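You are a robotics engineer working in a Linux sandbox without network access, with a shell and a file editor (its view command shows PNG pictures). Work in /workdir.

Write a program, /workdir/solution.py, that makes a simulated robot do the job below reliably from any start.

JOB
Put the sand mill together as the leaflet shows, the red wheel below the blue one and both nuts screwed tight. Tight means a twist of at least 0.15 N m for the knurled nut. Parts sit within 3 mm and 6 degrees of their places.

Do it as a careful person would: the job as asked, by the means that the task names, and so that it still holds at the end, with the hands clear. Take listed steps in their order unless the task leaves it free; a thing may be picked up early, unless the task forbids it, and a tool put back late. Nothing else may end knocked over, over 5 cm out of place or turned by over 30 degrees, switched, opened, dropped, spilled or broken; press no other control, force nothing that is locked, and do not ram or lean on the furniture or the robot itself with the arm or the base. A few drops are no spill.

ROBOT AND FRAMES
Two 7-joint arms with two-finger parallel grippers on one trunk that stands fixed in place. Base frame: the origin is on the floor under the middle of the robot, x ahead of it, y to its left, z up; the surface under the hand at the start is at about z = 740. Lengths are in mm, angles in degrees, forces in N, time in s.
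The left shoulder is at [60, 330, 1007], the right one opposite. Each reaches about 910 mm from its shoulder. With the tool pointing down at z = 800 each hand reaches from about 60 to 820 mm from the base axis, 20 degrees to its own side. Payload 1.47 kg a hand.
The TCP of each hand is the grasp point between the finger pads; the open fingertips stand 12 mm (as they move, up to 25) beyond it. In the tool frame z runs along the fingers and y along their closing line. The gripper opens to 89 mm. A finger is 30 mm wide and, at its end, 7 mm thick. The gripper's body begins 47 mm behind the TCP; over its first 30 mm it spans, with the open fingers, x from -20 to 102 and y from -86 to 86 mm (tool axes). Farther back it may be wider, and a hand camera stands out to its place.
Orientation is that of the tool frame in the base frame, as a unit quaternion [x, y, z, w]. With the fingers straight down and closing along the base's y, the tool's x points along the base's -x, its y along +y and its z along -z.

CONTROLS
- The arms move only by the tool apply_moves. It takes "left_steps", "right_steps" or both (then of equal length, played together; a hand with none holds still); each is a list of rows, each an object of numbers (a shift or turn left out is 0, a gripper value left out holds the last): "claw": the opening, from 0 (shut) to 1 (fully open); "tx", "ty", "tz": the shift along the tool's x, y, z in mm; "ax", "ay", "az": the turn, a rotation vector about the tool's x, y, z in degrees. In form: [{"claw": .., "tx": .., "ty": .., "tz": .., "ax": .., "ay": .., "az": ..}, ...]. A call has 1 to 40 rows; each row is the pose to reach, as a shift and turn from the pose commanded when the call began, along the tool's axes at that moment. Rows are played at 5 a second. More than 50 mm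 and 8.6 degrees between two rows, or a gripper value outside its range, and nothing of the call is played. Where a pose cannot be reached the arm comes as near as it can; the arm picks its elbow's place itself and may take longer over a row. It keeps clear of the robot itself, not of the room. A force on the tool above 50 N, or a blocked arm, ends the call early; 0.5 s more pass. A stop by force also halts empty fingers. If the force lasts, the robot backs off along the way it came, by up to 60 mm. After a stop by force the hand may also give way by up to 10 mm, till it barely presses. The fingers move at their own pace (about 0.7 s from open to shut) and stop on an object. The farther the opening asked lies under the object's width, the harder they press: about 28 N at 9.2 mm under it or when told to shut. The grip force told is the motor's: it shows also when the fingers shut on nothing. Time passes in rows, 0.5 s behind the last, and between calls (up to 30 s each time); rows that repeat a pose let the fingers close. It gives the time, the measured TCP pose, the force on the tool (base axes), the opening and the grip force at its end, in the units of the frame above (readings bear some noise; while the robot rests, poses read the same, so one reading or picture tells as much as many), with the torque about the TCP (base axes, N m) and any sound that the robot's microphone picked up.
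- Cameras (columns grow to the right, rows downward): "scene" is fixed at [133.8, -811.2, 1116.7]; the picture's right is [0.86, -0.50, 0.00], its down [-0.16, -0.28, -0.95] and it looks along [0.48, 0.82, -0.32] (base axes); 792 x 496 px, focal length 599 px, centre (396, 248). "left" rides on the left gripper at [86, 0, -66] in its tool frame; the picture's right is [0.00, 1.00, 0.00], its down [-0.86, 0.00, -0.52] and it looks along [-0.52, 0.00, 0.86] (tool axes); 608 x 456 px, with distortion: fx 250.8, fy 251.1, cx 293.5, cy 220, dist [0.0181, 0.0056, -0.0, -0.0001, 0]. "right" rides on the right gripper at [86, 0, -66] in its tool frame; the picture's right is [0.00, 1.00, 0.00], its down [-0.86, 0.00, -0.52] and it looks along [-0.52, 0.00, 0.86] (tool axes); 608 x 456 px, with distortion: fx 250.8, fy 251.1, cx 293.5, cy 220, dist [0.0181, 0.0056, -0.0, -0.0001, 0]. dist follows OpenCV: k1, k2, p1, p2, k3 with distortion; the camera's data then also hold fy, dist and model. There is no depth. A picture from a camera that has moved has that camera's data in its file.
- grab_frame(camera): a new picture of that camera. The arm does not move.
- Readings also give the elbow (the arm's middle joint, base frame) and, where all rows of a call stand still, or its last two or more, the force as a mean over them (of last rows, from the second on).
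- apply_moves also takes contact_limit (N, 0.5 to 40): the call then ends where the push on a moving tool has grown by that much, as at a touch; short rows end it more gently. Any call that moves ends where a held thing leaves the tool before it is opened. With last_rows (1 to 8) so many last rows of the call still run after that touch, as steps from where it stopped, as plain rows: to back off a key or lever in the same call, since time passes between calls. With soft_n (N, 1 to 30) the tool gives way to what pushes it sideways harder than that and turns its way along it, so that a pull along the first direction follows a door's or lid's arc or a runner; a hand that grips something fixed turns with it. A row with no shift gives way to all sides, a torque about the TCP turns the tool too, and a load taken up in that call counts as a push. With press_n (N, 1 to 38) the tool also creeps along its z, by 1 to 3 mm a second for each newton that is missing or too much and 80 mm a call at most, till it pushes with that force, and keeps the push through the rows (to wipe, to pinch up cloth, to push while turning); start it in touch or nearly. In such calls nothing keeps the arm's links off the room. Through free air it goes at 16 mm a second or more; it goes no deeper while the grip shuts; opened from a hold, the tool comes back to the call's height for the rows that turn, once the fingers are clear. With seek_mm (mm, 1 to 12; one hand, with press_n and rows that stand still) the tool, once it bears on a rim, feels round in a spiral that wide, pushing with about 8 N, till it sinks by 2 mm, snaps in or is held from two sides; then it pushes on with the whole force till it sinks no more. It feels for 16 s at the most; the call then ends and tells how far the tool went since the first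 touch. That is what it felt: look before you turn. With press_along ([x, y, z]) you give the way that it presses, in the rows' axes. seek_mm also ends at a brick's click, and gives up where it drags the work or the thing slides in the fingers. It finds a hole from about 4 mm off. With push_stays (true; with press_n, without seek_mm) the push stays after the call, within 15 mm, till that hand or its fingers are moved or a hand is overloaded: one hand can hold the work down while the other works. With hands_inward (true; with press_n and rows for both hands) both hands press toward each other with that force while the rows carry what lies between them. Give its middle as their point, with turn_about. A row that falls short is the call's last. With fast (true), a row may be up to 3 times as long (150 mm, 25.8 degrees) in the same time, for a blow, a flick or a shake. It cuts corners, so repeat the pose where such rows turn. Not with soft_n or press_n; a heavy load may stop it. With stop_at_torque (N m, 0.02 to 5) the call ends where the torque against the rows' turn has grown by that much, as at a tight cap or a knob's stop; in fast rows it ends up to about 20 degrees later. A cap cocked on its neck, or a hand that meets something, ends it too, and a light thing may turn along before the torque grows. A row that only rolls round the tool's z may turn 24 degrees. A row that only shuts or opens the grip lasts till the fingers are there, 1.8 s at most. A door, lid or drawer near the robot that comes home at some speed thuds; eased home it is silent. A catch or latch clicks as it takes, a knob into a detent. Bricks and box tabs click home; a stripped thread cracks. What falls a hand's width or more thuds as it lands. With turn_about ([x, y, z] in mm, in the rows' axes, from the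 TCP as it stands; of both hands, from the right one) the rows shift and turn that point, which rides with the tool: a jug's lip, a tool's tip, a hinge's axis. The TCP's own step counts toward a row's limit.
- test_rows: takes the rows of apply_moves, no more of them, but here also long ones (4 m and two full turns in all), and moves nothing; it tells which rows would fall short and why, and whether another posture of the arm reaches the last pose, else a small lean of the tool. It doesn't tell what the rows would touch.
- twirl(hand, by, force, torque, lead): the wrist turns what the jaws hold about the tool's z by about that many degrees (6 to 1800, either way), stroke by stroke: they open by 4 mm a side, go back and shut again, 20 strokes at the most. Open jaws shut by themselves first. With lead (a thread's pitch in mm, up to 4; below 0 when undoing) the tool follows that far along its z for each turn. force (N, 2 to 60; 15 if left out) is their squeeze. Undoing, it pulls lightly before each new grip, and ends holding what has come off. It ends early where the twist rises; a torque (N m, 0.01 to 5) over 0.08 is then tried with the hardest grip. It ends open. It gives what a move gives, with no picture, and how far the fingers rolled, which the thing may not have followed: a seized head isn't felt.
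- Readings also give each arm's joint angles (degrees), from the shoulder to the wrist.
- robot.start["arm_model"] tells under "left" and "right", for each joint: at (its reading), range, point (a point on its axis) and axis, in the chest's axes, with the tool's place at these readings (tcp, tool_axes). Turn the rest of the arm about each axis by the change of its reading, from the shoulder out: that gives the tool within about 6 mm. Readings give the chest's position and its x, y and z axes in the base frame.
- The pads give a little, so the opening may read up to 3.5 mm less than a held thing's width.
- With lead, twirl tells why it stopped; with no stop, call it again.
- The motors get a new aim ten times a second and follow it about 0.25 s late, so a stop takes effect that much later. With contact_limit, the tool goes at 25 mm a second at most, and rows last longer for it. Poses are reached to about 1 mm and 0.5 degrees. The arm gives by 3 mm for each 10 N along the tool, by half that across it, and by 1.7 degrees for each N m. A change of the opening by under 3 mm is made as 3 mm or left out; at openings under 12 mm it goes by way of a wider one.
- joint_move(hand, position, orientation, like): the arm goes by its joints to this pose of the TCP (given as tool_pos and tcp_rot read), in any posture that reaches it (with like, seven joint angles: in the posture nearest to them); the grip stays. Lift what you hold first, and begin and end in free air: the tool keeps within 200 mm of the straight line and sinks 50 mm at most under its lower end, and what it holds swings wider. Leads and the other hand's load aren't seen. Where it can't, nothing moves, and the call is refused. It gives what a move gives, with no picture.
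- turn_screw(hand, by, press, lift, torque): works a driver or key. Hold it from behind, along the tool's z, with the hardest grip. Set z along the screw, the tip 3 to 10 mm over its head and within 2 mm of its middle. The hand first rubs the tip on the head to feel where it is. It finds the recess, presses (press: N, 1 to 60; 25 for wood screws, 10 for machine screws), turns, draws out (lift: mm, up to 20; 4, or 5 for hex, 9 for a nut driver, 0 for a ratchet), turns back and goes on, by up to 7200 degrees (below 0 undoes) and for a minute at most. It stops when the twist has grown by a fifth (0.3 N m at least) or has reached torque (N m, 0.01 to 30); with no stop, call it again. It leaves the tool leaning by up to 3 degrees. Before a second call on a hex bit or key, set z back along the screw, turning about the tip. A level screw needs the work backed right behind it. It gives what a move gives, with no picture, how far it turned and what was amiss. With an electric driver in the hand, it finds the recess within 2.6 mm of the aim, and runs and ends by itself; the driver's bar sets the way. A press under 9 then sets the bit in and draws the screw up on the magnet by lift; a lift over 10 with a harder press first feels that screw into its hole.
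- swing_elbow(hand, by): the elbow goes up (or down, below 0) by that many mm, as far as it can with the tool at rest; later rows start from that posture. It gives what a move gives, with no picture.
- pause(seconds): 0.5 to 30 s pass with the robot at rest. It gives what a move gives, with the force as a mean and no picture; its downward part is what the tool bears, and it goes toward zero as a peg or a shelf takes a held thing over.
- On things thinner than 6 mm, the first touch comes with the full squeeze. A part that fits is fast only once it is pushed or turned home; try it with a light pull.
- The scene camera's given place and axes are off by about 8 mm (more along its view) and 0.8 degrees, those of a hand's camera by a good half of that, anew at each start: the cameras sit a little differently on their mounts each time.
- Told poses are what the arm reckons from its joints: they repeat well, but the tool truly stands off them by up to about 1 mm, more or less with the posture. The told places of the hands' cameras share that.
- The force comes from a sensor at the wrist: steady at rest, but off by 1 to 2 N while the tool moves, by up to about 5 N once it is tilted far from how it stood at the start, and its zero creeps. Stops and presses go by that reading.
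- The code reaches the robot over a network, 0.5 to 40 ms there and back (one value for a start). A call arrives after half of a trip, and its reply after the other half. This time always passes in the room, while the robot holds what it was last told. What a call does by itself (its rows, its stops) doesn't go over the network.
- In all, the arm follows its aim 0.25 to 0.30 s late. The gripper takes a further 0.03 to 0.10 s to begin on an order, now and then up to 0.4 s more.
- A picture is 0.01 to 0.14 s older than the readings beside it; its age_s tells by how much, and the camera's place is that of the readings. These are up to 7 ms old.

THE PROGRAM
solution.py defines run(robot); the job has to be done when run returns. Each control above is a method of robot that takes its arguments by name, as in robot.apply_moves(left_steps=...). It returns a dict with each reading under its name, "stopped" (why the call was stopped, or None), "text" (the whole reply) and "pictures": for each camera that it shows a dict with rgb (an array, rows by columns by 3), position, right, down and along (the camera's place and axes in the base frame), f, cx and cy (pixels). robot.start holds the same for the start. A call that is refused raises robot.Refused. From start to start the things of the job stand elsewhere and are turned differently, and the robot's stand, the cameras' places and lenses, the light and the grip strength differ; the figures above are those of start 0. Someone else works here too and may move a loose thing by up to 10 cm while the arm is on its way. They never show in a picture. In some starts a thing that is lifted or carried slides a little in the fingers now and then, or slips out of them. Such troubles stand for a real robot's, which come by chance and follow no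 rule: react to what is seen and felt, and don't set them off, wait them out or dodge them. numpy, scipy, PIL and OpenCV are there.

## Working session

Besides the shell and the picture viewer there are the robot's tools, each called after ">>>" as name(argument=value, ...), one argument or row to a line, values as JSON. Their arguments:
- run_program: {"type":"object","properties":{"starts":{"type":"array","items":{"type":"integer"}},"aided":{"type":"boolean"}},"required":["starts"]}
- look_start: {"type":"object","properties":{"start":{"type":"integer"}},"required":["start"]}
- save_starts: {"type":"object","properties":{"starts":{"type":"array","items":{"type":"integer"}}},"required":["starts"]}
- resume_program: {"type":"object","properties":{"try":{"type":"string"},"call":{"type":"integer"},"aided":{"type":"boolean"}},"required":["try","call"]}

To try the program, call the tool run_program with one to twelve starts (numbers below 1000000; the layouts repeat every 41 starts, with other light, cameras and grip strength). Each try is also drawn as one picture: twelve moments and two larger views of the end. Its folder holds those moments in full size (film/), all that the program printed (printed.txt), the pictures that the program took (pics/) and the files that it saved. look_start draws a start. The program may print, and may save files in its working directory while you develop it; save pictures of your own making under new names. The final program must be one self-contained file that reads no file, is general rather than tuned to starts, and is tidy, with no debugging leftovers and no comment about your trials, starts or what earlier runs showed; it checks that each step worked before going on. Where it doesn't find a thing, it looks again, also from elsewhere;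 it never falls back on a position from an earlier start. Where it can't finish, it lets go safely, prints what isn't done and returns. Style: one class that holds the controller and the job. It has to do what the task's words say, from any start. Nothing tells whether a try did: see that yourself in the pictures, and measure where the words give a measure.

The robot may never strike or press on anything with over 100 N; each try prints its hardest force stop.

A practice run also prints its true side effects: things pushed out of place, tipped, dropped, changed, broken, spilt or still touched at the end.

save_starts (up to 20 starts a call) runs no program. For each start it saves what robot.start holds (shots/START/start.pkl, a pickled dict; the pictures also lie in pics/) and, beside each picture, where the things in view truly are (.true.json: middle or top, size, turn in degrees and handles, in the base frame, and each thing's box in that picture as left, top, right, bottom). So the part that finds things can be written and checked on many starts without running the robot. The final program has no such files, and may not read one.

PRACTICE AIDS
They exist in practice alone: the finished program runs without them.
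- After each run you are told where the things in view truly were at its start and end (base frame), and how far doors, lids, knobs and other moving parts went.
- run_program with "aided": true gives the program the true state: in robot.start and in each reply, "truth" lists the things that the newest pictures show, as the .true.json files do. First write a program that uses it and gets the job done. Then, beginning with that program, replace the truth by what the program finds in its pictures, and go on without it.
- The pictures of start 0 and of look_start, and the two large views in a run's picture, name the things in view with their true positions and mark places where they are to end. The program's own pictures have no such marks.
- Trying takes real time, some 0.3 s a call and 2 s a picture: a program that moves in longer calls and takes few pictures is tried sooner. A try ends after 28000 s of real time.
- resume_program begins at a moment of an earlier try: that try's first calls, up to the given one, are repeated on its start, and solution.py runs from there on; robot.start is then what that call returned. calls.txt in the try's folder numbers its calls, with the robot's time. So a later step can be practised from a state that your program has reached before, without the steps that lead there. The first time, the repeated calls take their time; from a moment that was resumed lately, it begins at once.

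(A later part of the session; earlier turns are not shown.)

View /workdir/v/a.png

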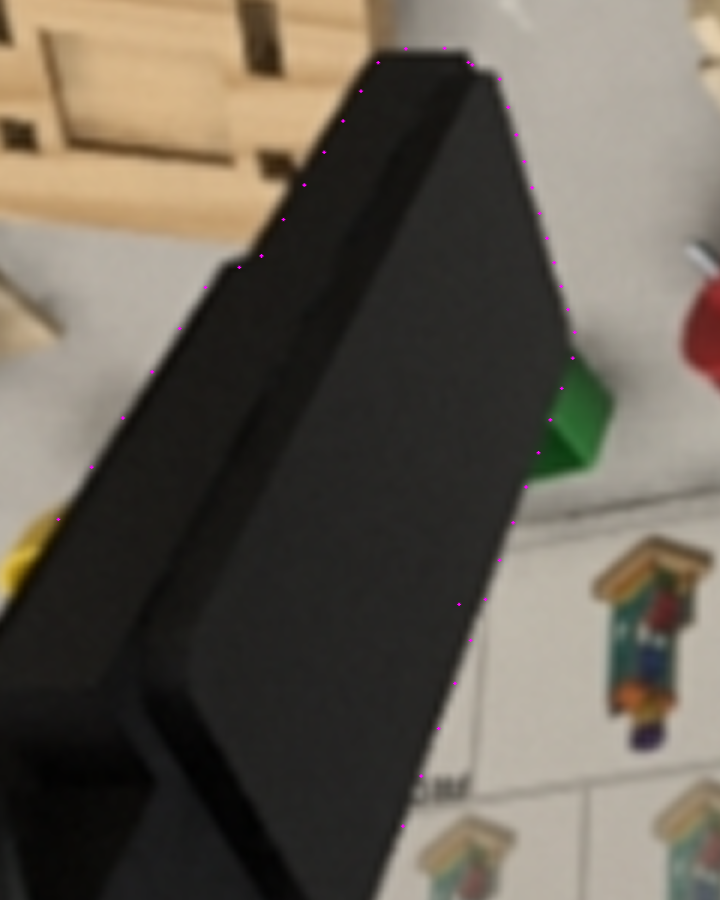

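```bash
cd /workdir && ls && wc -l src/*.py
```

```text
build.sh
dev
pics
runs
shots
solution.py
src
src_020
start0
tools_truth.py
v
  250 src/10_geom.py
  128 src/15_arm.py
  367 src/20_vision.py
  118 src/30_parts.py
  162 src/40_plans.py
  530 src/50_job.py
 1555 total
```

```bash
cd /workdir && cat src/10_geom.py src/15_arm.py
```

```text
"""Puts the sand mill together as its leaflet shows.

Lengths are in mm and angles in degrees. A pose is a 4 x 4 matrix. The mill's own frame has its origin
in the middle of the base's top, x along the axles, y from the low end of the sides to the tall one.
"""
from functools import lru_cache, partial
from itertools import combinations
from types import SimpleNamespace as Record

import cv2
import numpy as np
from scipy.linalg import block_diag
from scipy.ndimage import gaussian_filter1d
from scipy.sparse.csgraph import dijkstra
from scipy.spatial.transform import Rotation

HANDS = ("left", "right")
TABLE = 740.0
EYE = np.eye(4)
UP = np.array([0.0, 0.0, 1.0])
LEVEL = 1 - UP


# ---------------------------------------------------------------- poses

def pose(place=(0, 0, 0), turn=(0, 0, 0)):
    """The pose with this origin, turned by this rotation vector."""
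    T = np.eye(4)
    T[:3, :3] = Rotation.from_rotvec(np.array(turn, float), degrees=True).as_matrix()
    T[:3, 3] = place
    return T


def frame(place, axes):
    """The pose with this origin and these three axes."""
    return pose(place, Rotation.from_matrix(np.transpose(axes)).as_rotvec(degrees=True))


def rot_x(angle):
    return pose(turn=(angle, 0, 0))


def rot_y(angle):
    return pose(turn=(0, angle, 0))


def rot_z(angle):
    return pose(turn=(0, 0, angle))


def spun(angles):
    return np.array([rot_z(angle) for angle in angles])


def inv(T):
    return np.linalg.inv(T)


def put(T, points):
    return np.asarray(points, float) @ T[:3, :3].T + T[:3, 3]


def shifted(T, by):
    """T moved by a vector of the outer frame."""
    T = T.copy()
    T[..., :3, 3] += by
    return T


def raised(T, by):
    return shifted(T, by * UP)


def turn_of(T):
    return Rotation.from_matrix(T[..., :3, :3]).as_rotvec(degrees=True)


def yaw_of(T):
    return np.degrees(np.arctan2(T[1, 0], T[0, 0]))


def norm(v):
    return np.linalg.norm(v, axis=-1)


def unit(v):
    return v / np.maximum(norm(v), 1e-9)[..., None]


def angle_between(a, b):
    return np.degrees(np.arccos(np.clip(np.sum(unit(a) * unit(b), -1), -1, 1)))


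def apart(A, B):
    """The distance or the angle between two poses, whichever is the greater number."""
    return max(norm((A - B)[:3, 3]), norm(turn_of(inv(A) @ B)))


def nudged(T, x, pivot):
    """T shifted by x[:3] along the axes of the frame `pivot` and turned by x[3:] about them."""
    return pivot @ pose(x[:3], x[3:]) @ inv(pivot) @ T


def backed(T, by):
    """A tool's pose drawn back along its fingers."""
    return T @ pose((0, 0, -by))


# ---------------------------------------------------------------- shapes

GRAIN = 0.25
FIELD_RIM = 25.0


def oblong(width, length, corner=0.0, at=(0, 0)):
    """Outline of a rectangle with round corners."""
    arc = np.radians(np.linspace(0, 90, 7) if corner else [0.0])
    points = [np.c_[sx * (width / 2 - corner) + corner * np.cos(arc + k * np.pi / 2),
                    sy * (length / 2 - corner) + corner * np.sin(arc + k * np.pi / 2)]
              for k, (sx, sy) in enumerate(((1, 1), (-1, 1), (-1, -1), (1, -1)))]
    return np.vstack(points) + at


def circle(radius, at=(0, 0), count=24):
    angles = np.arange(count) * 2 * np.pi / count
    return radius * np.c_[np.cos(angles), np.sin(angles)] + at


def edge_samples(a, b, left, right, crease):
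    """Points along the edges a-b: place, direction, normals of the two faces, length, whether it is a drawn crease."""
    length = norm(b - a)
    count = np.maximum(1, np.round(length / 2.5)).astype(int) * (length > 1e-6)
    k = np.repeat(np.arange(len(a)), count)
    share = (np.arange(len(k)) - np.repeat(np.cumsum(count) - count, count) + 0.5) / count[k]
    left, right = np.broadcast_to(left, a.shape), np.broadcast_to(right, a.shape)
    return np.c_[a[k] + (b - a)[k] * share[:, None], unit(b - a)[k], left[k], right[k],
                 length[k] / count[k], np.full(len(k), crease)]


def solid(loops, span=None, at=EYE, creases=(), rounded=False):
    """A prism of the loops (outline, then holes) over the heights `span`; with no span, the loop turned about z.

    `creases` names the prism's ends (0, 1) whose edges show in a picture wherever they are in sight;
    those of a `rounded` outline don't.
    """
    edges = []
    loops = [np.array(loop, float) for loop in loops]
    for index, loop in enumerate(loops):
        if (cv2.contourArea(loop.astype(np.float32), True) > 0) != (index == 0):
            loop = loop[::-1]
        ahead = np.roll(loop, -1, 0)
        out = unit((ahead - loop)[:, ::-1] * [1, -1])
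        if span:
            lift = lambda flat, z: np.c_[flat, np.full(len(flat), z)]
            for end, z in enumerate(span):
                sharp = end in creases and (index > 0 or not rounded)
                edges.append(edge_samples(lift(loop, z), lift(ahead, z), lift(out, 0), UP * (2 * end - 1), sharp))
            edges.append(edge_samples(lift(loop, span[0]), lift(loop, span[1]), lift(out, 0), lift(np.roll(out, 1, 0), 0), False))
        else:
            step = 2 * np.pi / (48 if loop[:, 0].max() > 10 else 20)
            spin = lambda flat, a: np.c_[flat[:, 0] * np.cos(a), flat[:, 0] * np.sin(a), flat[:, 1]]
            off_axis = (loop[:, 0] + ahead[:, 0]) > 0
            for a in np.arange(0, 2 * np.pi - 1e-6, step):
                edges.append(edge_samples(spin(loop, a), spin(loop, a + step), spin(out, a + step / 2),
                                          spin(np.roll(out, 1, 0), a + step / 2), False))
                edges.append(edge_samples(spin(loop[off_axis], a), spin(ahead[off_axis], a), spin(out[off_axis], a - step / 2),
                                          spin(out[off_axis], a + step / 2), False))
    edges = np.vstack(edges)
    edges[:, :3] = put(at, edges[:, :3])
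    edges[:, 3:12] = (edges[:, 3:12].reshape(-1, 3) @ at[:3, :3].T).reshape(-1, 9)
    if not span:
        loops.append(loops[0] * [-1, 1])
    corner = np.vstack(loops).min(0) - FIELD_RIM
    grain = max(GRAIN, np.ptp(np.vstack(loops), axis=0).max() / 800)
    inside = np.zeros(((np.vstack(loops).max(0) + FIELD_RIM - corner) / grain).astype(int)[::-1], np.uint8)
    for index, loop in enumerate(loops):
        cv2.fillPoly(inside, [np.round((loop - corner) / grain * 16).astype(np.int32)], int(index == 0 or not span), shift=4)
    field = grain * (cv2.distanceTransform(1 - inside, cv2.DIST_L2, 5) - cv2.distanceTransform(inside, cv2.DIST_L2, 5) + inside)
    return Record(edges=edges, back=inv(at), span=span, field=field, corner=corner, grain=grain)


def turned(*profile, at=EYE):
    """The solid that a line of points (radius, height), from the axis back to it, sweeps about z."""
    return solid([profile], at=at)


def block(low, high, at=EYE):
    (x0, y0, z0), (x1, y1, z1) = low, high
    return solid([[(x0, y0), (x1, y0), (x1, y1), (x0, y1)]], (z0, z1), at)


def thinned(points, spacing):
    return points[np.unique(np.round(points / spacing), axis=0, return_index=True)[1]]


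def shape(*solids):
    edges = np.vstack([s.edges for s in solids])
    centre = (edges[:, :3].min(0) + edges[:, :3].max(0)) / 2
    radius = norm(edges[:, :3] - centre).max()
    core = np.vstack([0.8 * s.edges[:, :3] + 0.2 * s.edges[:, :3].mean(0) for s in solids])
    return Record(solids=solids, edges=edges, centre=centre, radius=radius,
                  cloud=thinned(edges[:, :3], 6), core=thinned(core, radius / 4))


def distance(form, points):
    """Signed distance from points of its own frame to a shape."""
    nearest = np.full(points.shape[:-1], np.inf)
    for s in form.solids:
        p = put(s.back, points)
        flat = p[..., :2] if s.span else np.stack([np.hypot(p[..., 0], p[..., 1]), p[..., 2]], -1)
        cell = (flat - s.corner) / s.grain
        kept = np.clip(cell, 0, np.array(s.field.shape[::-1]) - 1)
        index = (kept + 0.5).astype(int)
        d = s.field[index[..., 1], index[..., 0]] + np.abs(cell - kept).max(-1) * s.grain
        if s.span:
            h = np.maximum(s.span[0] - p[..., 2], p[..., 2] - s.span[1])
            d = np.where((d > 0) & (h > 0), np.hypot(d, h), np.maximum(d, h))
        nearest = np.minimum(nearest, d)
    return nearest


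def clearance(points, things, limit=20.0):
    """Distance of each point from the nearest of the things, pairs of shape and pose, up to `limit`."""
    nearest = np.full(len(points), limit)
    for form, T in things:
        near = norm(points - put(T, form.centre)) < form.radius + limit
        if near.any():
            nearest[near] = np.minimum(nearest[near], distance(form, put(inv(T), points[near])))
    return nearest


def blocked(eye, points, things, beyond=0.0, step=1.2):
    """Whether the sight line to each point, carried on by `beyond`, runs through one of the things."""
    hit = np.zeros(len(points), bool)
    way, far = unit(points - eye), norm(points - eye) + beyond
    for form, T in things:
        centre = put(T, form.centre) - eye
        middle = way @ centre
        half = np.sqrt(np.maximum(form.radius ** 2 - centre @ centre + middle ** 2, 0))
        depth, end = np.maximum(middle - half, 25), np.minimum(middle + half, far)
        back = inv(T)
        live = np.flatnonzero((depth < end) & ~hit)
        while len(live):
            d = distance(form, put(back, eye + way[live] * depth[live, None]))
            hit[live[d < -0.1]] = True
            depth[live] += np.maximum(d, step)
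            live = live[(d >= -0.1) & (depth[live] < end[live])]
    return hit


# ---------------------------------------------------------------- the arms

FULLY_OPEN = 88.8
PADS = 30  # so many of the gripper's balls are its pads
DOWN = rot_y(180)
MOUNT = pose((86.4, 0, -66.2)) @ rot_y(-31.14) @ rot_z(90)  # a hand's camera in its tool frame


def make_arm(start, hand):
    model = start["arm_model"][hand]
    chest = frame(start["chest position"], start["chest axes"])
    points, axes = put(chest, model["point"]), unit(np.array(model["axis"]) @ chest[:3, :3].T)
    twists = np.zeros((7, 4, 4))
    twists[:, :3, :3] = np.cross(np.eye(3), axes[:, None])
    twists[:, :3, 3] = np.cross(points, axes)
    arm = Record(at=np.array(model["at"]), limits=np.array(model["range"]).T, points=points, axes=axes, twists=twists,
                 tool=chest @ frame(model["tcp"], model["tool_axes"]), side=np.sign(points[0, 1]))
    joints = forward(arm, np.outer(np.arange(180.0), np.arange(7) == 3))[1]
    arm.span = norm(joints[:, 4] - points[0]).max()
    return arm


def forward(arm, q):
    """For rows of joint angles: the tool's poses, and a point and the direction of each joint's axis."""
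    angles = np.radians(q - arm.at)[..., None, None]
    T, points, axes = np.broadcast_to(EYE, (len(q), 4, 4)), [], []
    for k, twist in enumerate(arm.twists):
        axes.append(T[:, :3, :3] @ arm.axes[k])
        points.append(T[:, :3, :3] @ arm.points[k] + T[:, :3, 3])
        T = T @ (EYE + np.sin(angles[:, k]) * twist + (1 - np.cos(angles[:, k])) * (twist @ twist))
    return T @ arm.tool, np.stack(points, 1), np.stack(axes, 1)


def posture(arm, goals, swivel):
    """Joint angles for tool poses, with the third joint at `swivel`, and how strained each is (infinite if out of reach)."""
    place, way = goals[:, :3, 3], goals[:, :3, 2]
    out = place - 220 * way - arm.points[0]
    q = np.tile([0.0, 20, 0, 100, 0, 70, 0], (len(goals), 1))
    q[:, 0] = np.degrees(np.arctan2(out[:, 1], out[:, 0])) * arm.axes[0, 2]
    q[:, 2] = swivel
    free = [0, 1, 3, 4, 5]
    live = np.flatnonzero(norm(out) < arm.span + 110)
    for _ in range(30):
        T, points, axes = forward(arm, q[live])
        miss = np.c_[(place[live] - T[:, :3, 3]) / 300, way[live] - T[:, :3, 2]]
        slopes = np.concatenate([np.cross(axes, T[:, None, :3, 3] - points) / 300, np.cross(axes, T[:, None, :3, 2])], 2)[:, free]
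        step = np.linalg.solve(slopes @ slopes.transpose(0, 2, 1) + 1e-3 * np.eye(5), slopes @ miss[..., None])[..., 0]
        size = np.abs(step).max(1, initial=1e-9)
        q[live[:, None], free] += np.degrees(step) * np.minimum(1, 0.4 / size)[:, None]
        q[live] = np.clip(q[live], arm.limits[0] + 4, arm.limits[1] - 4)
        live = live[size > 3e-4]
    T, points, axes = forward(arm, q)
    q[:, 6] = np.degrees(np.arctan2(np.sum(np.cross(T[:, :3, 0], goals[:, :3, 0]) * axes[:, 6], 1),
                                    np.sum(T[:, :3, 0] * goals[:, :3, 0], 1)))
    slack = arm.span - norm(points[:, 4] - arm.points[0])
    reached = (norm(place - T[:, :3, 3]) + 300 * norm(way - T[:, :3, 2]) < 1) & (slack > 8) & (np.abs(q[:, 6]) < 171)
    strain = sum(np.maximum(excess, 0) ** 2 for excess in (
        1 - slack / 45, (np.abs(q[:, 6]) - 145) / 25, (np.abs(q[:, 4]) - 60) / 60, (25 - q[:, 5]) / 15, (35 - q[:, 3]) / 20))
    return q, np.where(reached & (q[:, 5] > 8), strain, np.inf)


def inverse(arm, goals):
    """The arm's postures for tool poses: with the elbow upright, or swung aside where that spares the wrist its stop."""
    q, strain = posture(arm, goals, 0)
    tight = np.flatnonzero(np.abs(q[:, 6]) > 162)
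    for swivel in (-45, 45) if len(tight) else ():
        other, load = posture(arm, goals[tight], swivel)
        better = load + 0.3 < strain[tight]
        q[tight[better]], strain[tight[better]] = other[better], load[better] + 0.3
    return q, strain


def fingertip(opening):
    """How far beyond the TCP the fingertips stand."""
    return np.sqrt(55 ** 2 - (opening / 2 - 8.9) ** 2) - 30


def beads(xs, line, radius, spacing):
    """Balls (x, y, z, radius) along a line of points (y, z), once for each x."""
    line = np.array(line, float)
    points = np.vstack([np.linspace(a, b, int(np.ceil(norm(b - a) / spacing)) + 1) for a, b in zip(line, line[1:])])
    return np.array([(x, y, z, radius) for x in xs for y, z in points])


@lru_cache
def gripper(opening):
    """Balls that cover the gripper with its camera and wrist, in the tool frame; the pads come first."""
    y, tip = opening / 2, fingertip(opening)
    knuckle = np.array([y + 26, tip - 61])
    link = knuckle - (35, -91)
    bulge = knuckle - 0.17 * link + 0.28 * link[::-1] * (1, -1)
    finger = [beads(np.linspace(-11.5, 11.5, 5), [(y + 3.5, tip - 3.5), (y + 3.5, tip - 14)], 3.5, 5.5),
              beads(np.linspace(-9.5, 9.5, 4), [(y + 6, tip - 20), (y + 6, tip - 33)], 6, 7),
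              beads((-8, 0, 8), [(y + 10, tip - 45), (20, -76)], 8, 11),
              beads((-6, 6), [(y + 10, tip - 45), knuckle, bulge, (35, -91)], 10, 12)]
    both = [np.vstack([balls, balls * (1, -1, 1, 1)]) for balls in finger]
    body = [beads((-9, 5, 19), [(-36, -60), (36, -60)], 14, 15), beads((-6, 12), [(-30, -80), (30, -80)], 22, 20),
            beads((0,), [(-18, -105), (18, -105), (18, -135), (-18, -135)], 36, 20), beads((-38,), [(0, -96), (0, -110)], 21, 14),
            beads((0,), [(0, -160), (0, -260)], 46, 25), [(93, 0, -77, 22), (72, 0, -97, 14), (52, 0, -112, 14)]]
    return np.vstack(both + body)


def placed(balls, poses):
    """The middles of balls of a frame, at each of that frame's poses."""
    return balls[:, :3] @ poses[:, :3, :3].transpose(0, 2, 1) + poses[:, None, :3, 3]


def line(a, b, reach=30.0, swing=7.0):
    """Poses from a (left out) to b, evenly and no farther apart than that."""
    turn = turn_of(inv(a) @ b)
    count = int(max(norm(b[:3, 3] - a[:3, 3]) / reach, norm(turn) / swing)) + 1
    shares = np.arange(1, count + 1) / count
    return np.array([shifted(a @ pose(turn=share * turn), share * (b - a)[:3, 3]) for share in shares])


def sweep(arm, a, b):
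    """Joint angles on the even way from a to b, at which the tool stands some 15 mm apart."""
    corners = placed(np.array([(0, 0, 180), (100, 0, -70)]), forward(arm, np.linspace(a, b, 9))[0])
    return np.linspace(a, b, int(8 * norm(np.diff(corners, axis=0)).max() / 15) + 2)


def room(arm, q, balls, obstacles):
    """For rows of joint angles, how far each ball of the tool and of the forearm stays from the obstacles and the table."""
    T, joints, _ = forward(arm, q)
    forearm = joints[:, 4, None] + np.linspace(0, 0.6, 5)[:, None] * (joints[:, 3, None] - joints[:, 4, None])
    middles = np.concatenate([placed(balls, T), forearm], 1)
    gaps = clearance(middles.reshape(-1, 3), obstacles, 80.0).reshape(middles.shape[:2])
    return np.minimum(gaps, middles[..., 2] - TABLE) - np.r_[balls[:, 3], np.full(5, 55)]
```

```bash
cd /workdir && cat src/20_vision.py
```

```text
# ---------------------------------------------------------------- pictures

COLOURS = {  # hue from, hue to, least saturation
    "red": (338, 370, 0.35), "orange": (12, 30, 0.48), "yellow": (39, 62, 0.5), "green": (100, 156, 0.2),
    "teal": (158, 200, 0.2), "blue": (208, 241, 0.3), "purple": (243, 292, 0.2), "wood": (22, 44, 0.19)}
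COARSE, FINE = (14, 8, 4), (3, 1.5, 1)  # how far from where it is expected an edge is sought, stage by stage


def make_view(picture, hand, place, opening, fix):
    """A hand's picture with its camera's pose and its colours, balanced on the grey that fills most of it."""
    rgb = picture["rgb"].astype(np.float32)
    smooth = cv2.GaussianBlur(rgb, (0, 0), 0.8)
    top, low = smooth.max(2), smooth.min(2)
    plain = (top > 0.55 * np.percentile(top, 80)) & (top - low < 0.22 * top)
    grey = np.median(smooth[plain], axis=0) if plain.sum() > 2000 else np.full(3, 170.0)
    tool = frame(place, MOUNT[:3, :3] @ [picture["right"], picture["down"], picture["along"]])
    view = Record(hand=hand, opening=opening, rgb=rgb, tool=tool, told=tool @ MOUNT, masks={},
                  hsv=cv2.cvtColor((smooth / grey).astype(np.float32), cv2.COLOR_RGB2HSV),
                  focal=np.array([picture["f"], picture.get("fy", picture["f"])]),
                  middle=np.array([picture["cx"], picture["cy"]]), warp=np.array(picture.get("dist", (0, 0)))[:2])
    set_camera(view, fix)
    return view


def set_camera(view, fix):
    """Corrects the told pose of a view's camera, and marks the pixels that the gripper leaves free."""
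    view.pose = view.told @ pose(fix[:3], fix[3:])
    view.free = np.ones(view.rgb.shape[:2], np.uint8)
    view.free[:4] = view.free[-4:] = view.free[:, :4] = view.free[:, -4:] = 0
    balls = gripper(view.opening)
    balls = balls[balls[:, 2] > -85]
    centres = put(view.tool, balls[:, :3])
    ahead = put(inv(view.pose), centres)[:, 2] > 2 * balls[:, 3]
    for centre, radius in zip(centres[ahead], balls[ahead, 3]):
        across = np.linalg.svd([centre - view.pose[:3, 3]])[2][1:]
        rim = project(view, centre + circle(radius + 1.0, count=10) @ across)
        cv2.fillConvexPoly(view.free, np.round(rim).astype(np.int32), 0)


def project(view, points, camera=None):
    p = put(inv(view.pose if camera is None else camera), points)
    flat = p[..., :2] / np.maximum(p[..., 2:], 0.01)
    r2 = np.minimum((flat ** 2).sum(-1, keepdims=True), 4)
    return flat * (1 + view.warp[0] * r2 + view.warp[1] * r2 ** 2) * view.focal + view.middle


def rays(view, pixels):
    flat = seen = (np.asarray(pixels, float) - view.middle) / view.focal
    for _ in range(4):
        r2 = (flat ** 2).sum(-1, keepdims=True)
        flat = seen / (1 + view.warp[0] * r2 + view.warp[1] * r2 ** 2)
    return unit(np.concatenate([flat, np.ones_like(flat[..., :1])], -1) @ view.pose[:3, :3].T)


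def at_height(view, pixels, z):
    way = rays(view, pixels)
    return view.pose[:3, 3] + way * (z - view.pose[2, 3]) / np.minimum(way[..., 2:], -1e-3)


def pick(image, pixels):
    """The values of an image at pixels; those outside it get its rim's."""
    cells = np.clip(pixels + 0.5, 0, np.array(image.shape[1::-1]) - 1).astype(int)
    return image[cells[..., 1], cells[..., 0]]


def in_picture(view, pixels):
    return pick(view.free, pixels) > 0


def mask_of(view, colours):
    if colours not in view.masks:
        hue, saturation, value = np.moveaxis(view.hsv, 2, 0)
        mask = (value < 0.58) & (saturation * value < 0.08) & ("black" in colours)
        for low, high, least in (COLOURS[name] for name in colours if name in COLOURS):
            mask |= ((hue - low) % 360 < high - low) & (saturation > least) & (saturation * value > 0.06)
        view.masks[colours] = cv2.medianBlur(mask.astype(np.uint8), 3)
    return view.masks[colours]


def sample(image, pixels):
    """Interpolated values of an image at a two-dimensional array of pixels."""
    pixels = pixels.astype(np.float32)
    return cv2.remap(image, pixels[..., 0], pixels[..., 1], cv2.INTER_LINEAR, borderMode=cv2.BORDER_REPLICATE)


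def contour(form, T, view, others=(), creases=True, stride=1):
    """The edge points of a shape that show in a view: own place, pixel, outward direction, weight, on the outline."""
    eye = put(inv(T), view.pose[:3, 3])
    e = form.edges
    facing = np.c_[np.sum(e[:, 6:9] * (eye - e[:, :3]), 1), np.sum(e[:, 9:12] * (eye - e[:, :3]), 1)] > 0
    e = e[(facing[:, 0] != facing[:, 1]) | (facing.all(1) & (e[:, 13] > 0) & creases)][::stride]
    e = e[in_picture(view, project(view, put(T, e[:, :3])))]
    points, sight = e[:, :3], unit(eye - e[:, :3])
    across = np.cross(e[:, 3:6], sight)
    weight = np.minimum(e[:, 12] * norm(across) / 2, 1)
    across = unit(across) * np.sign(np.sum(across * (e[:, 6:9] + e[:, 9:12]), 1))[:, None]
    own = [(form, EYE)]
    outline = ~blocked(eye, points + 0.9 * across, own, beyond=2 * form.radius)
    shown = outline.copy()
    inner = np.flatnonzero(~outline & (e[:, 13] > 0) & creases)
    shown[inner] = ~blocked(eye, points[inner] + 0.5 * unit(e[inner, 6:9] + e[inner, 9:12]), own, beyond=-1)
    for side in (-1.5, 1.5):
        live = np.flatnonzero(shown)
        shown[live] = ~blocked(view.pose[:3, 3], put(T, points[live] + side * across[live]), others, beyond=-2.5)
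    points, along, across = points[shown], e[shown, 3:6], across[shown]
    pixels = project(view, put(T, points))
    normal = unit(project(view, put(T, points + 0.1 * along)) - pixels)[:, ::-1] * [1, -1]
    normal *= np.sign(np.sum(normal * (project(view, put(T, points + 0.1 * across)) - pixels), 1))[:, None]
    return Record(points=points, pixels=pixels, normal=normal, weight=weight[shown], outline=outline[shown])


def mask_edges(mask, edge, reach):
    """How far outward of each edge point the mask ends, and whether it does within reach."""
    steps = np.arange(-reach - 2, reach + 2.5)
    line = sample(mask.astype(np.float32), edge.pixels[:, None] + steps[:, None] * edge.normal[:, None])
    fall = line[:, :-3] + line[:, 1:-2] - line[:, 2:-1] - line[:, 3:]
    middles = steps[1:-2] + 0.5
    best = np.argmax(np.where(fall > 1.1, fall - 1.5 * np.abs(middles) / reach, -9), 1)
    return middles[best], fall[np.arange(len(best)), best] > 1.1


def colour_edges(view, edge, reach):
    """How far outward of each edge point the colour changes most, and whether it does so clearly."""
    steps = np.arange(-reach - 3, reach + 3.1, 0.5)
    line = edge.pixels[:, None] + steps[:, None] * edge.normal[:, None]
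    side = edge.normal[:, None, ::-1] * [1, -1]
    colours = sum(sample(view.rgb, line + k * side) for k in (-1, 0, 1)) / 3
    shade = 0.8 * edge.outline  # along an outline, hue tells more than brightness
    colours -= shade[:, None, None] * colours.mean(2, keepdims=True)
    change = norm(gaussian_filter1d(colours, 1.6, axis=1, order=1))[:, 5:-5]
    steps = steps[5:-5]
    peak = (change[:, 1:-1] >= change[:, :-2]) & (change[:, 1:-1] > change[:, 2:])
    best = 1 + np.argmax(change[:, 1:-1] * peak * np.exp(-0.5 * (steps[1:-1] / reach) ** 2), 1)
    before, top, after = (change[np.arange(len(best)), best + k] for k in (-1, 0, 1))
    offset = steps[best] + 0.25 * (after - before) / np.maximum(2 * top - before - after, 1e-3)
    return offset, peak.any(1) & (top > 2 * (1 - shade))


def match(kind, T, view, others, stage):
    """Pairs a part's edge points with edges of a picture: by its colour's mask in a coarse stage, else by the sharpest one."""
    coarse = stage > FINE[0]
    edge = contour(kind.form, T, view, others, creases=not coarse, stride=1 + coarse)
    reach = max(stage * view.focal[0] / norm(middle_of(kind, T) - view.pose[:3, 3]), 3 if coarse else 1.3 + stage / 3)
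    offset, found = np.zeros(0), np.zeros(0, bool)
    if len(edge.points):
        offset, found = mask_edges(mask_of(view, kind.colours), edge, reach) if coarse else colour_edges(view, edge, reach)
    total = edge.weight.sum()
    worth = min(1, 40 / max(total, 1))  # the errors of one picture's many points go together
    return Record(points=edge.points[found], normal=edge.normal[found], goal=(edge.pixels + offset[:, None] * edge.normal)[found],
                  outline=edge.outline[found, None], total=total,
                  terms=np.c_[edge.weight[found], np.tile((reach / 4, worth), (found.sum(), 1))])


def fit(sights, spread, stages, x=None):
    """Finds the numbers x, each expected within its spread of zero, that lay models onto their pictures.

    sights(x) lists, for each picture: kind of part, its pose, view, the camera's pose, the things that may hide it.
    Blur makes an outline seem a little wider or narrower, which is allowed for.
    Returns x and the share of the edge points that were met.
    """
    x = np.zeros(len(spread)) if x is None else x
    for stage in stages:
        matches = [match(kind, T, Record(**{**vars(view), "pose": camera}), others, stage) for kind, T, view, camera, others in sights(x)]
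        weight, scale, worth = np.vstack([m.terms for m in matches] + [np.zeros((0, 3))]).T
        if weight.sum() < 4:
            return x, 0.0

        def misses(x):
            return np.concatenate([np.sum((project(view, put(T, m.points), camera) - m.goal) * m.normal, 1)
                                   for (_, T, view, camera, _), m in zip(sights(x), matches)])

        miss = misses(x)
        slopes = np.column_stack([(misses(x + step) - miss) / 0.01 for step in 0.01 * np.eye(len(x))]
                                 + [block_diag(*(m.outline for m in matches))])
        firmness = np.r_[spread, np.full(len(matches), 0.6)] ** -2.0
        change, pull = np.zeros(len(firmness)), firmness * np.r_[x, np.zeros(len(matches))]
        for _ in range(8):
            trust = worth * weight / (1 + ((miss + slopes @ change) / scale) ** 2) / (2 * scale) ** 2
            change = -np.linalg.solve(slopes.T * trust @ slopes + np.diag(firmness), slopes.T * trust @ miss + pull)
        x = x + change[:len(x)]
    return x, weight[np.abs(miss + slopes @ change) < np.maximum(1.0, 1.5 * scale)].sum() / sum(m.total for m in matches)


FLAT = (30, 30, 1e-3, 1e-3, 1e-3, 20)  # the spreads of a thing that slides on the table,
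NEAR = (30, 30, 0.4, 0.5, 0.5, 20)  # of one whose rest is known,
LOOSE = (15, 15, 8, 6, 6, 15)  # of one that may lie anyhow,
GRIPPED = (1, 0.4, 0.3, 0.3, 0.5, 0.3)  # of one between the pads, in the tool's axes,
SLID = (6, 0.6, 6, 0.6, 10, 0.6)  # of one that has slid there,
SEATED = (0.7, 0.7, 0.3, 0.6, 0.6, 0.6)  # and of one that has some play in its seat


def middle_of(kind, T):
    return put(T, kind.form.centre)


def refine(kind, T, views, others, spread, stages=COARSE + FINE, pivot=None):
    """The pose near T in which a part fits its pictures best, and the share of its edges that are then met."""
    pivot = pose(middle_of(kind, T)) if pivot is None else pivot

    def sights(x):
        moved = nudged(T, x, pivot)
        return [(kind, moved, view, view.pose, others) for view in views]

    x, share = fit(sights, spread, stages)
    return nudged(T, x, pivot), share


def follow(kind, T, views, others, spread, wide, pivot=None):
    """Like refine, for a part that is most likely still at T, but may have moved by the spread `wide`."""
    stayed = refine(kind, T, views, others, spread, FINE, pivot)
    moved = stayed if stayed[1] > 0.85 else refine(kind, T, views, others, wide, pivot=pivot)
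    log("   follow", stayed[1], moved[1], (moved[0] - T)[:3, 3])  # dev
    return moved if moved[1] > stayed[1] + 0.1 else stayed


def settle(kind, T, views, others):
    """Like refine, for a part that lies anyhow: it is taken to rest on the table unless the pictures tell otherwise."""
    T, share = refine(kind, T, views, others, LOOSE)
    up = T[2, :3]
    for rest in kind.rests:
        own = np.r_[unit(up[:2]) * norm(rest[2, :2]), rest[2, 2]] if kind.round else rest[2, :3]
        tilt = angle_between(own, up)
        level = nudged(T, np.r_[0, 0, 0, unit(np.cross(T[:3, :3] @ own, UP)) * tilt], pose(middle_of(kind, T)))
        drop = level[2, 3] - TABLE - rest[2, 3]
        if tilt < 15 and abs(drop) < 4:
            level, met = refine(kind, shifted(level, -drop * UP), views, others, FLAT, FINE)
            if met > share - 0.07:
                return level, met
    return T, share


def footing(kind, T, others):
    """How well a pose rests on something, neither in the air nor sunk into the table: 1 at best."""
    points = put(T, kind.form.edges[::3, :3])
    gap = min(max(clearance(points, others).min(), 0), points[:, 2].min() - TABLE)
    return 1.0 if kind.level else np.clip(1.2 - abs(gap) / 8, 0.5, 1)


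def showing(kind, T, views, others, count=4):
    """The views that show a part best."""
    points = put(T, kind.form.core)
    worth = np.array([(in_picture(view, project(view, points)) & ~blocked(view.pose[:3, 3], points, others, -3, 2.5)).mean() ** 2
                      / norm(points.mean(0) - view.pose[:3, 3]) for view in views])
    return [views[k] for k in np.argsort(-worth)[:count] if worth[k] > max(0.15 * worth.max(), 1e-4)]


def likeness(kind, poses, views, others):
    """For each pose, how well the part's colour fills its outline in the views and ends there: 1 at best."""
    ways = circle(1, count=12).T
    score, weight = np.zeros(len(poses)), np.full(len(poses), 0.2)
    points = placed(kind.form.core, poses)
    for view in views:
        pixels = project(view, points)
        middle = pixels.mean(1, keepdims=True)
        rim = np.take_along_axis(pixels, ((pixels - middle) @ ways).argmax(1)[..., None], 1)
        ring = middle + 1.55 * (rim - middle) + 1.5 * ways.T
        seen = in_picture(view, pixels) & ~blocked(view.pose[:3, 3], points[0], others, -3, 2.5).all()
        mask = mask_of(view, kind.colours[:1])
        score += (pick(mask, pixels) * seen).mean(1) - (pick(mask, ring) * in_picture(view, ring)).mean(1) * seen.mean(1)
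        weight += seen.mean(1)
    return score / weight


def blots(kind, views, others, height, count=3):
    """The likeliest places for the middle of a part at this height: where its colour shows in all views."""
    grid = np.stack(np.meshgrid(np.arange(230, 980, 5.0), np.arange(-680, 680, 5.0), [height], indexing="ij"), -1)[:, :, 0]
    coloured, seen = np.zeros(grid.shape[:2]), np.full(grid.shape[:2], 0.4)
    for view in views:
        pixels = project(view, grid)
        free = in_picture(view, pixels) & (norm(grid - view.pose[:3, 3]) < 650)
        coloured += pick(mask_of(view, kind.colours[:1]), pixels) * free
        seen += free
    share = coloured / seen * (clearance(grid.reshape(-1, 3), others, 4.0) > 3).reshape(seen.shape)
    size = kind.form.radius / 5
    share = cv2.GaussianBlur(share, (0, 0), 0.4 * size) - cv2.GaussianBlur(share, (0, 0), 1.1 * size)
    peaks = (share >= cv2.dilate(share, np.ones((5, 5)))) & (share > 0.06)
    return grid[peaks][np.argsort(-share[peaks])[:count]]


def sureness(kind, T, share, views, others):
    return share * np.clip(1.5 * likeness(kind, T[None], views, others)[0], 0, 1)


def search(kind, views, others, support=TABLE):
    """Seeks a part in the views, at rest at about this height. Returns its pose and how sure that is, up to 1."""
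    steps = 6.0 * np.arange(-int(kind.form.radius / 22), int(kind.form.radius / 22) + 1)
    shifts = np.array([(x, y, 0) for x in steps for y in steps])
    guesses = []
    for place in blots(kind, views, others, support + middle_of(kind, kind.rests[0])[2]):
        for rest in kind.rests:
            yaws = np.arange(0, kind.period, 360 if kind.round and abs(rest[2, 2]) > 0.99 else 10)
            poses, yaws = np.repeat(spun(yaws) @ rest, len(shifts), 0), np.repeat(yaws, len(shifts))
            poses[:, :3, 3] += np.resize(shifts, (len(poses), 3)) + (*place[:2], support)
            score = likeness(kind, poses, views, others)
            for _ in range(kind.ways):
                best = score.argmax()
                guesses.append((score[best], poses[best], 1.0 if rest is kind.rests[0] else 0.85))
                score[np.abs((yaws - yaws[best] + kind.period / 2) % kind.period - kind.period / 2) < 35] = -1
    guesses.sort(key=lambda guess: -guess[0])
    found = (None, 0.0)
    for score, T, usual in guesses[:6]:
        near = showing(kind, T, views, others)
        if near and score > max(0.15, guesses[0][0] - 0.25):
            T, share = refine(kind, T, near, others, FLAT) if kind.level else settle(kind, T, near, others)
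            sure = usual * footing(kind, T, others) * sureness(kind, T, share, near, others)
            log("    guess", round(score, 2), p6(T), round(share, 2), round(sure, 2))  # dev
            found = max(found, (T, sure), key=lambda pair: pair[1])
    return found


def calibrate(things, views, fix, stages):
    """Finds how one camera truly sits on its mount, from its views of things that stand level: pairs of kind and pose.

    Returns the mount's correction as six numbers, the things' poses and the share of their edges that are met.
    """
    def poses(x):
        return [T @ pose((dx, dy, 0), (0, 0, yaw)) for (_, T), (dx, dy, yaw) in zip(things, x[6:].reshape(-1, 3))]

    def sights(x):
        mount, moved = pose(x[:3], x[3:6]), poses(x)
        return [(things[k][0], moved[k], view, view.told @ mount, others[k]) for k, view in pairs]

    others = [[(other.form, T) for other, T in things if other is not kind] for kind, _ in things]
    pairs = [(k, view) for k, (kind, T) in enumerate(things) for view in showing(kind, T, views, others[k], 9)]
    x, share = fit(sights, [8, 8, 12, 0.6, 0.6, 0.6] + [20, 20, 10] * len(things), stages, np.r_[fix, np.zeros(3 * len(things))])
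    return x[:6], poses(x), share


def landmarks(views):
    """Points in space that two of the views show alike."""
    sift, marks, points = cv2.SIFT_create(contrastThreshold=0.02), [], [np.zeros((0, 3))]
    for view in views:
        grey = np.clip(view.rgb.mean(2) * 170 / np.percentile(view.rgb, 80), 0, 255).astype(np.uint8)
        keys, looks = sift.detectAndCompute(grey, view.free)
        if keys:
            marks.append((view.pose[:3, 3], rays(view, [key.pt for key in keys]), unit(looks)))
    for (a, u, these), (b, v, those) in combinations(marks, 2):
        alike = these @ those.T
        partner = alike.argmax(1)
        mutual = (alike.max(1) > 0.85) & (alike.argmax(0)[partner] == np.arange(len(partner)))
        u, v = u[mutual], v[partner[mutual]]
        across = np.cross(u, v)
        depth = np.sum(np.cross(b - a, v) * across, 1) / np.maximum(norm(across), 0.01) ** 2
        met = (np.abs(unit(across) @ (b - a)) < 2) & (norm(across) > 0.15) & (depth > 50) & (depth < 900)
        points.append(a + u[met] * depth[met, None])
    return np.vstack(points)


def find_leaflet(views, others):
    """The leaflet, a sheet that leans back by 30 degrees, as a wedge and its pose; None if it doesn't show."""
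    points = landmarks(views)
    points = points[(points[:, 2] > TABLE + 8) & (points[:, 2] < TABLE + 280) & (clearance(points, others) > 10)]
    feet = np.arange(400, 1100, 3.0)
    best = (60, None)
    for T in spun(np.arange(-50, 50.1, 1)):
        p = put(inv(T), points)
        foot = p[:, 0] - (p[:, 2] - TABLE) * np.tan(np.radians(30))
        counts = np.convolve(np.histogram(foot, feet)[0], (1, 2, 1), "same")
        if counts.max() > best[0]:
            at = feet[counts.argmax()] + 1.5
            ends = np.percentile(p[np.abs(foot - at) < 5, 1], (1, 99))
            best = (counts.max(), T @ pose((at, ends.mean(), TABLE)), 215 + max(395 - np.ptp(ends), 0) / 2)
    if best[1] is None:
        return None
    return shape(solid([[(-4, 0), (200, 0), (200, 270), (152, 270)]], (-best[2], best[2]), rot_x(90))), best[1]
```

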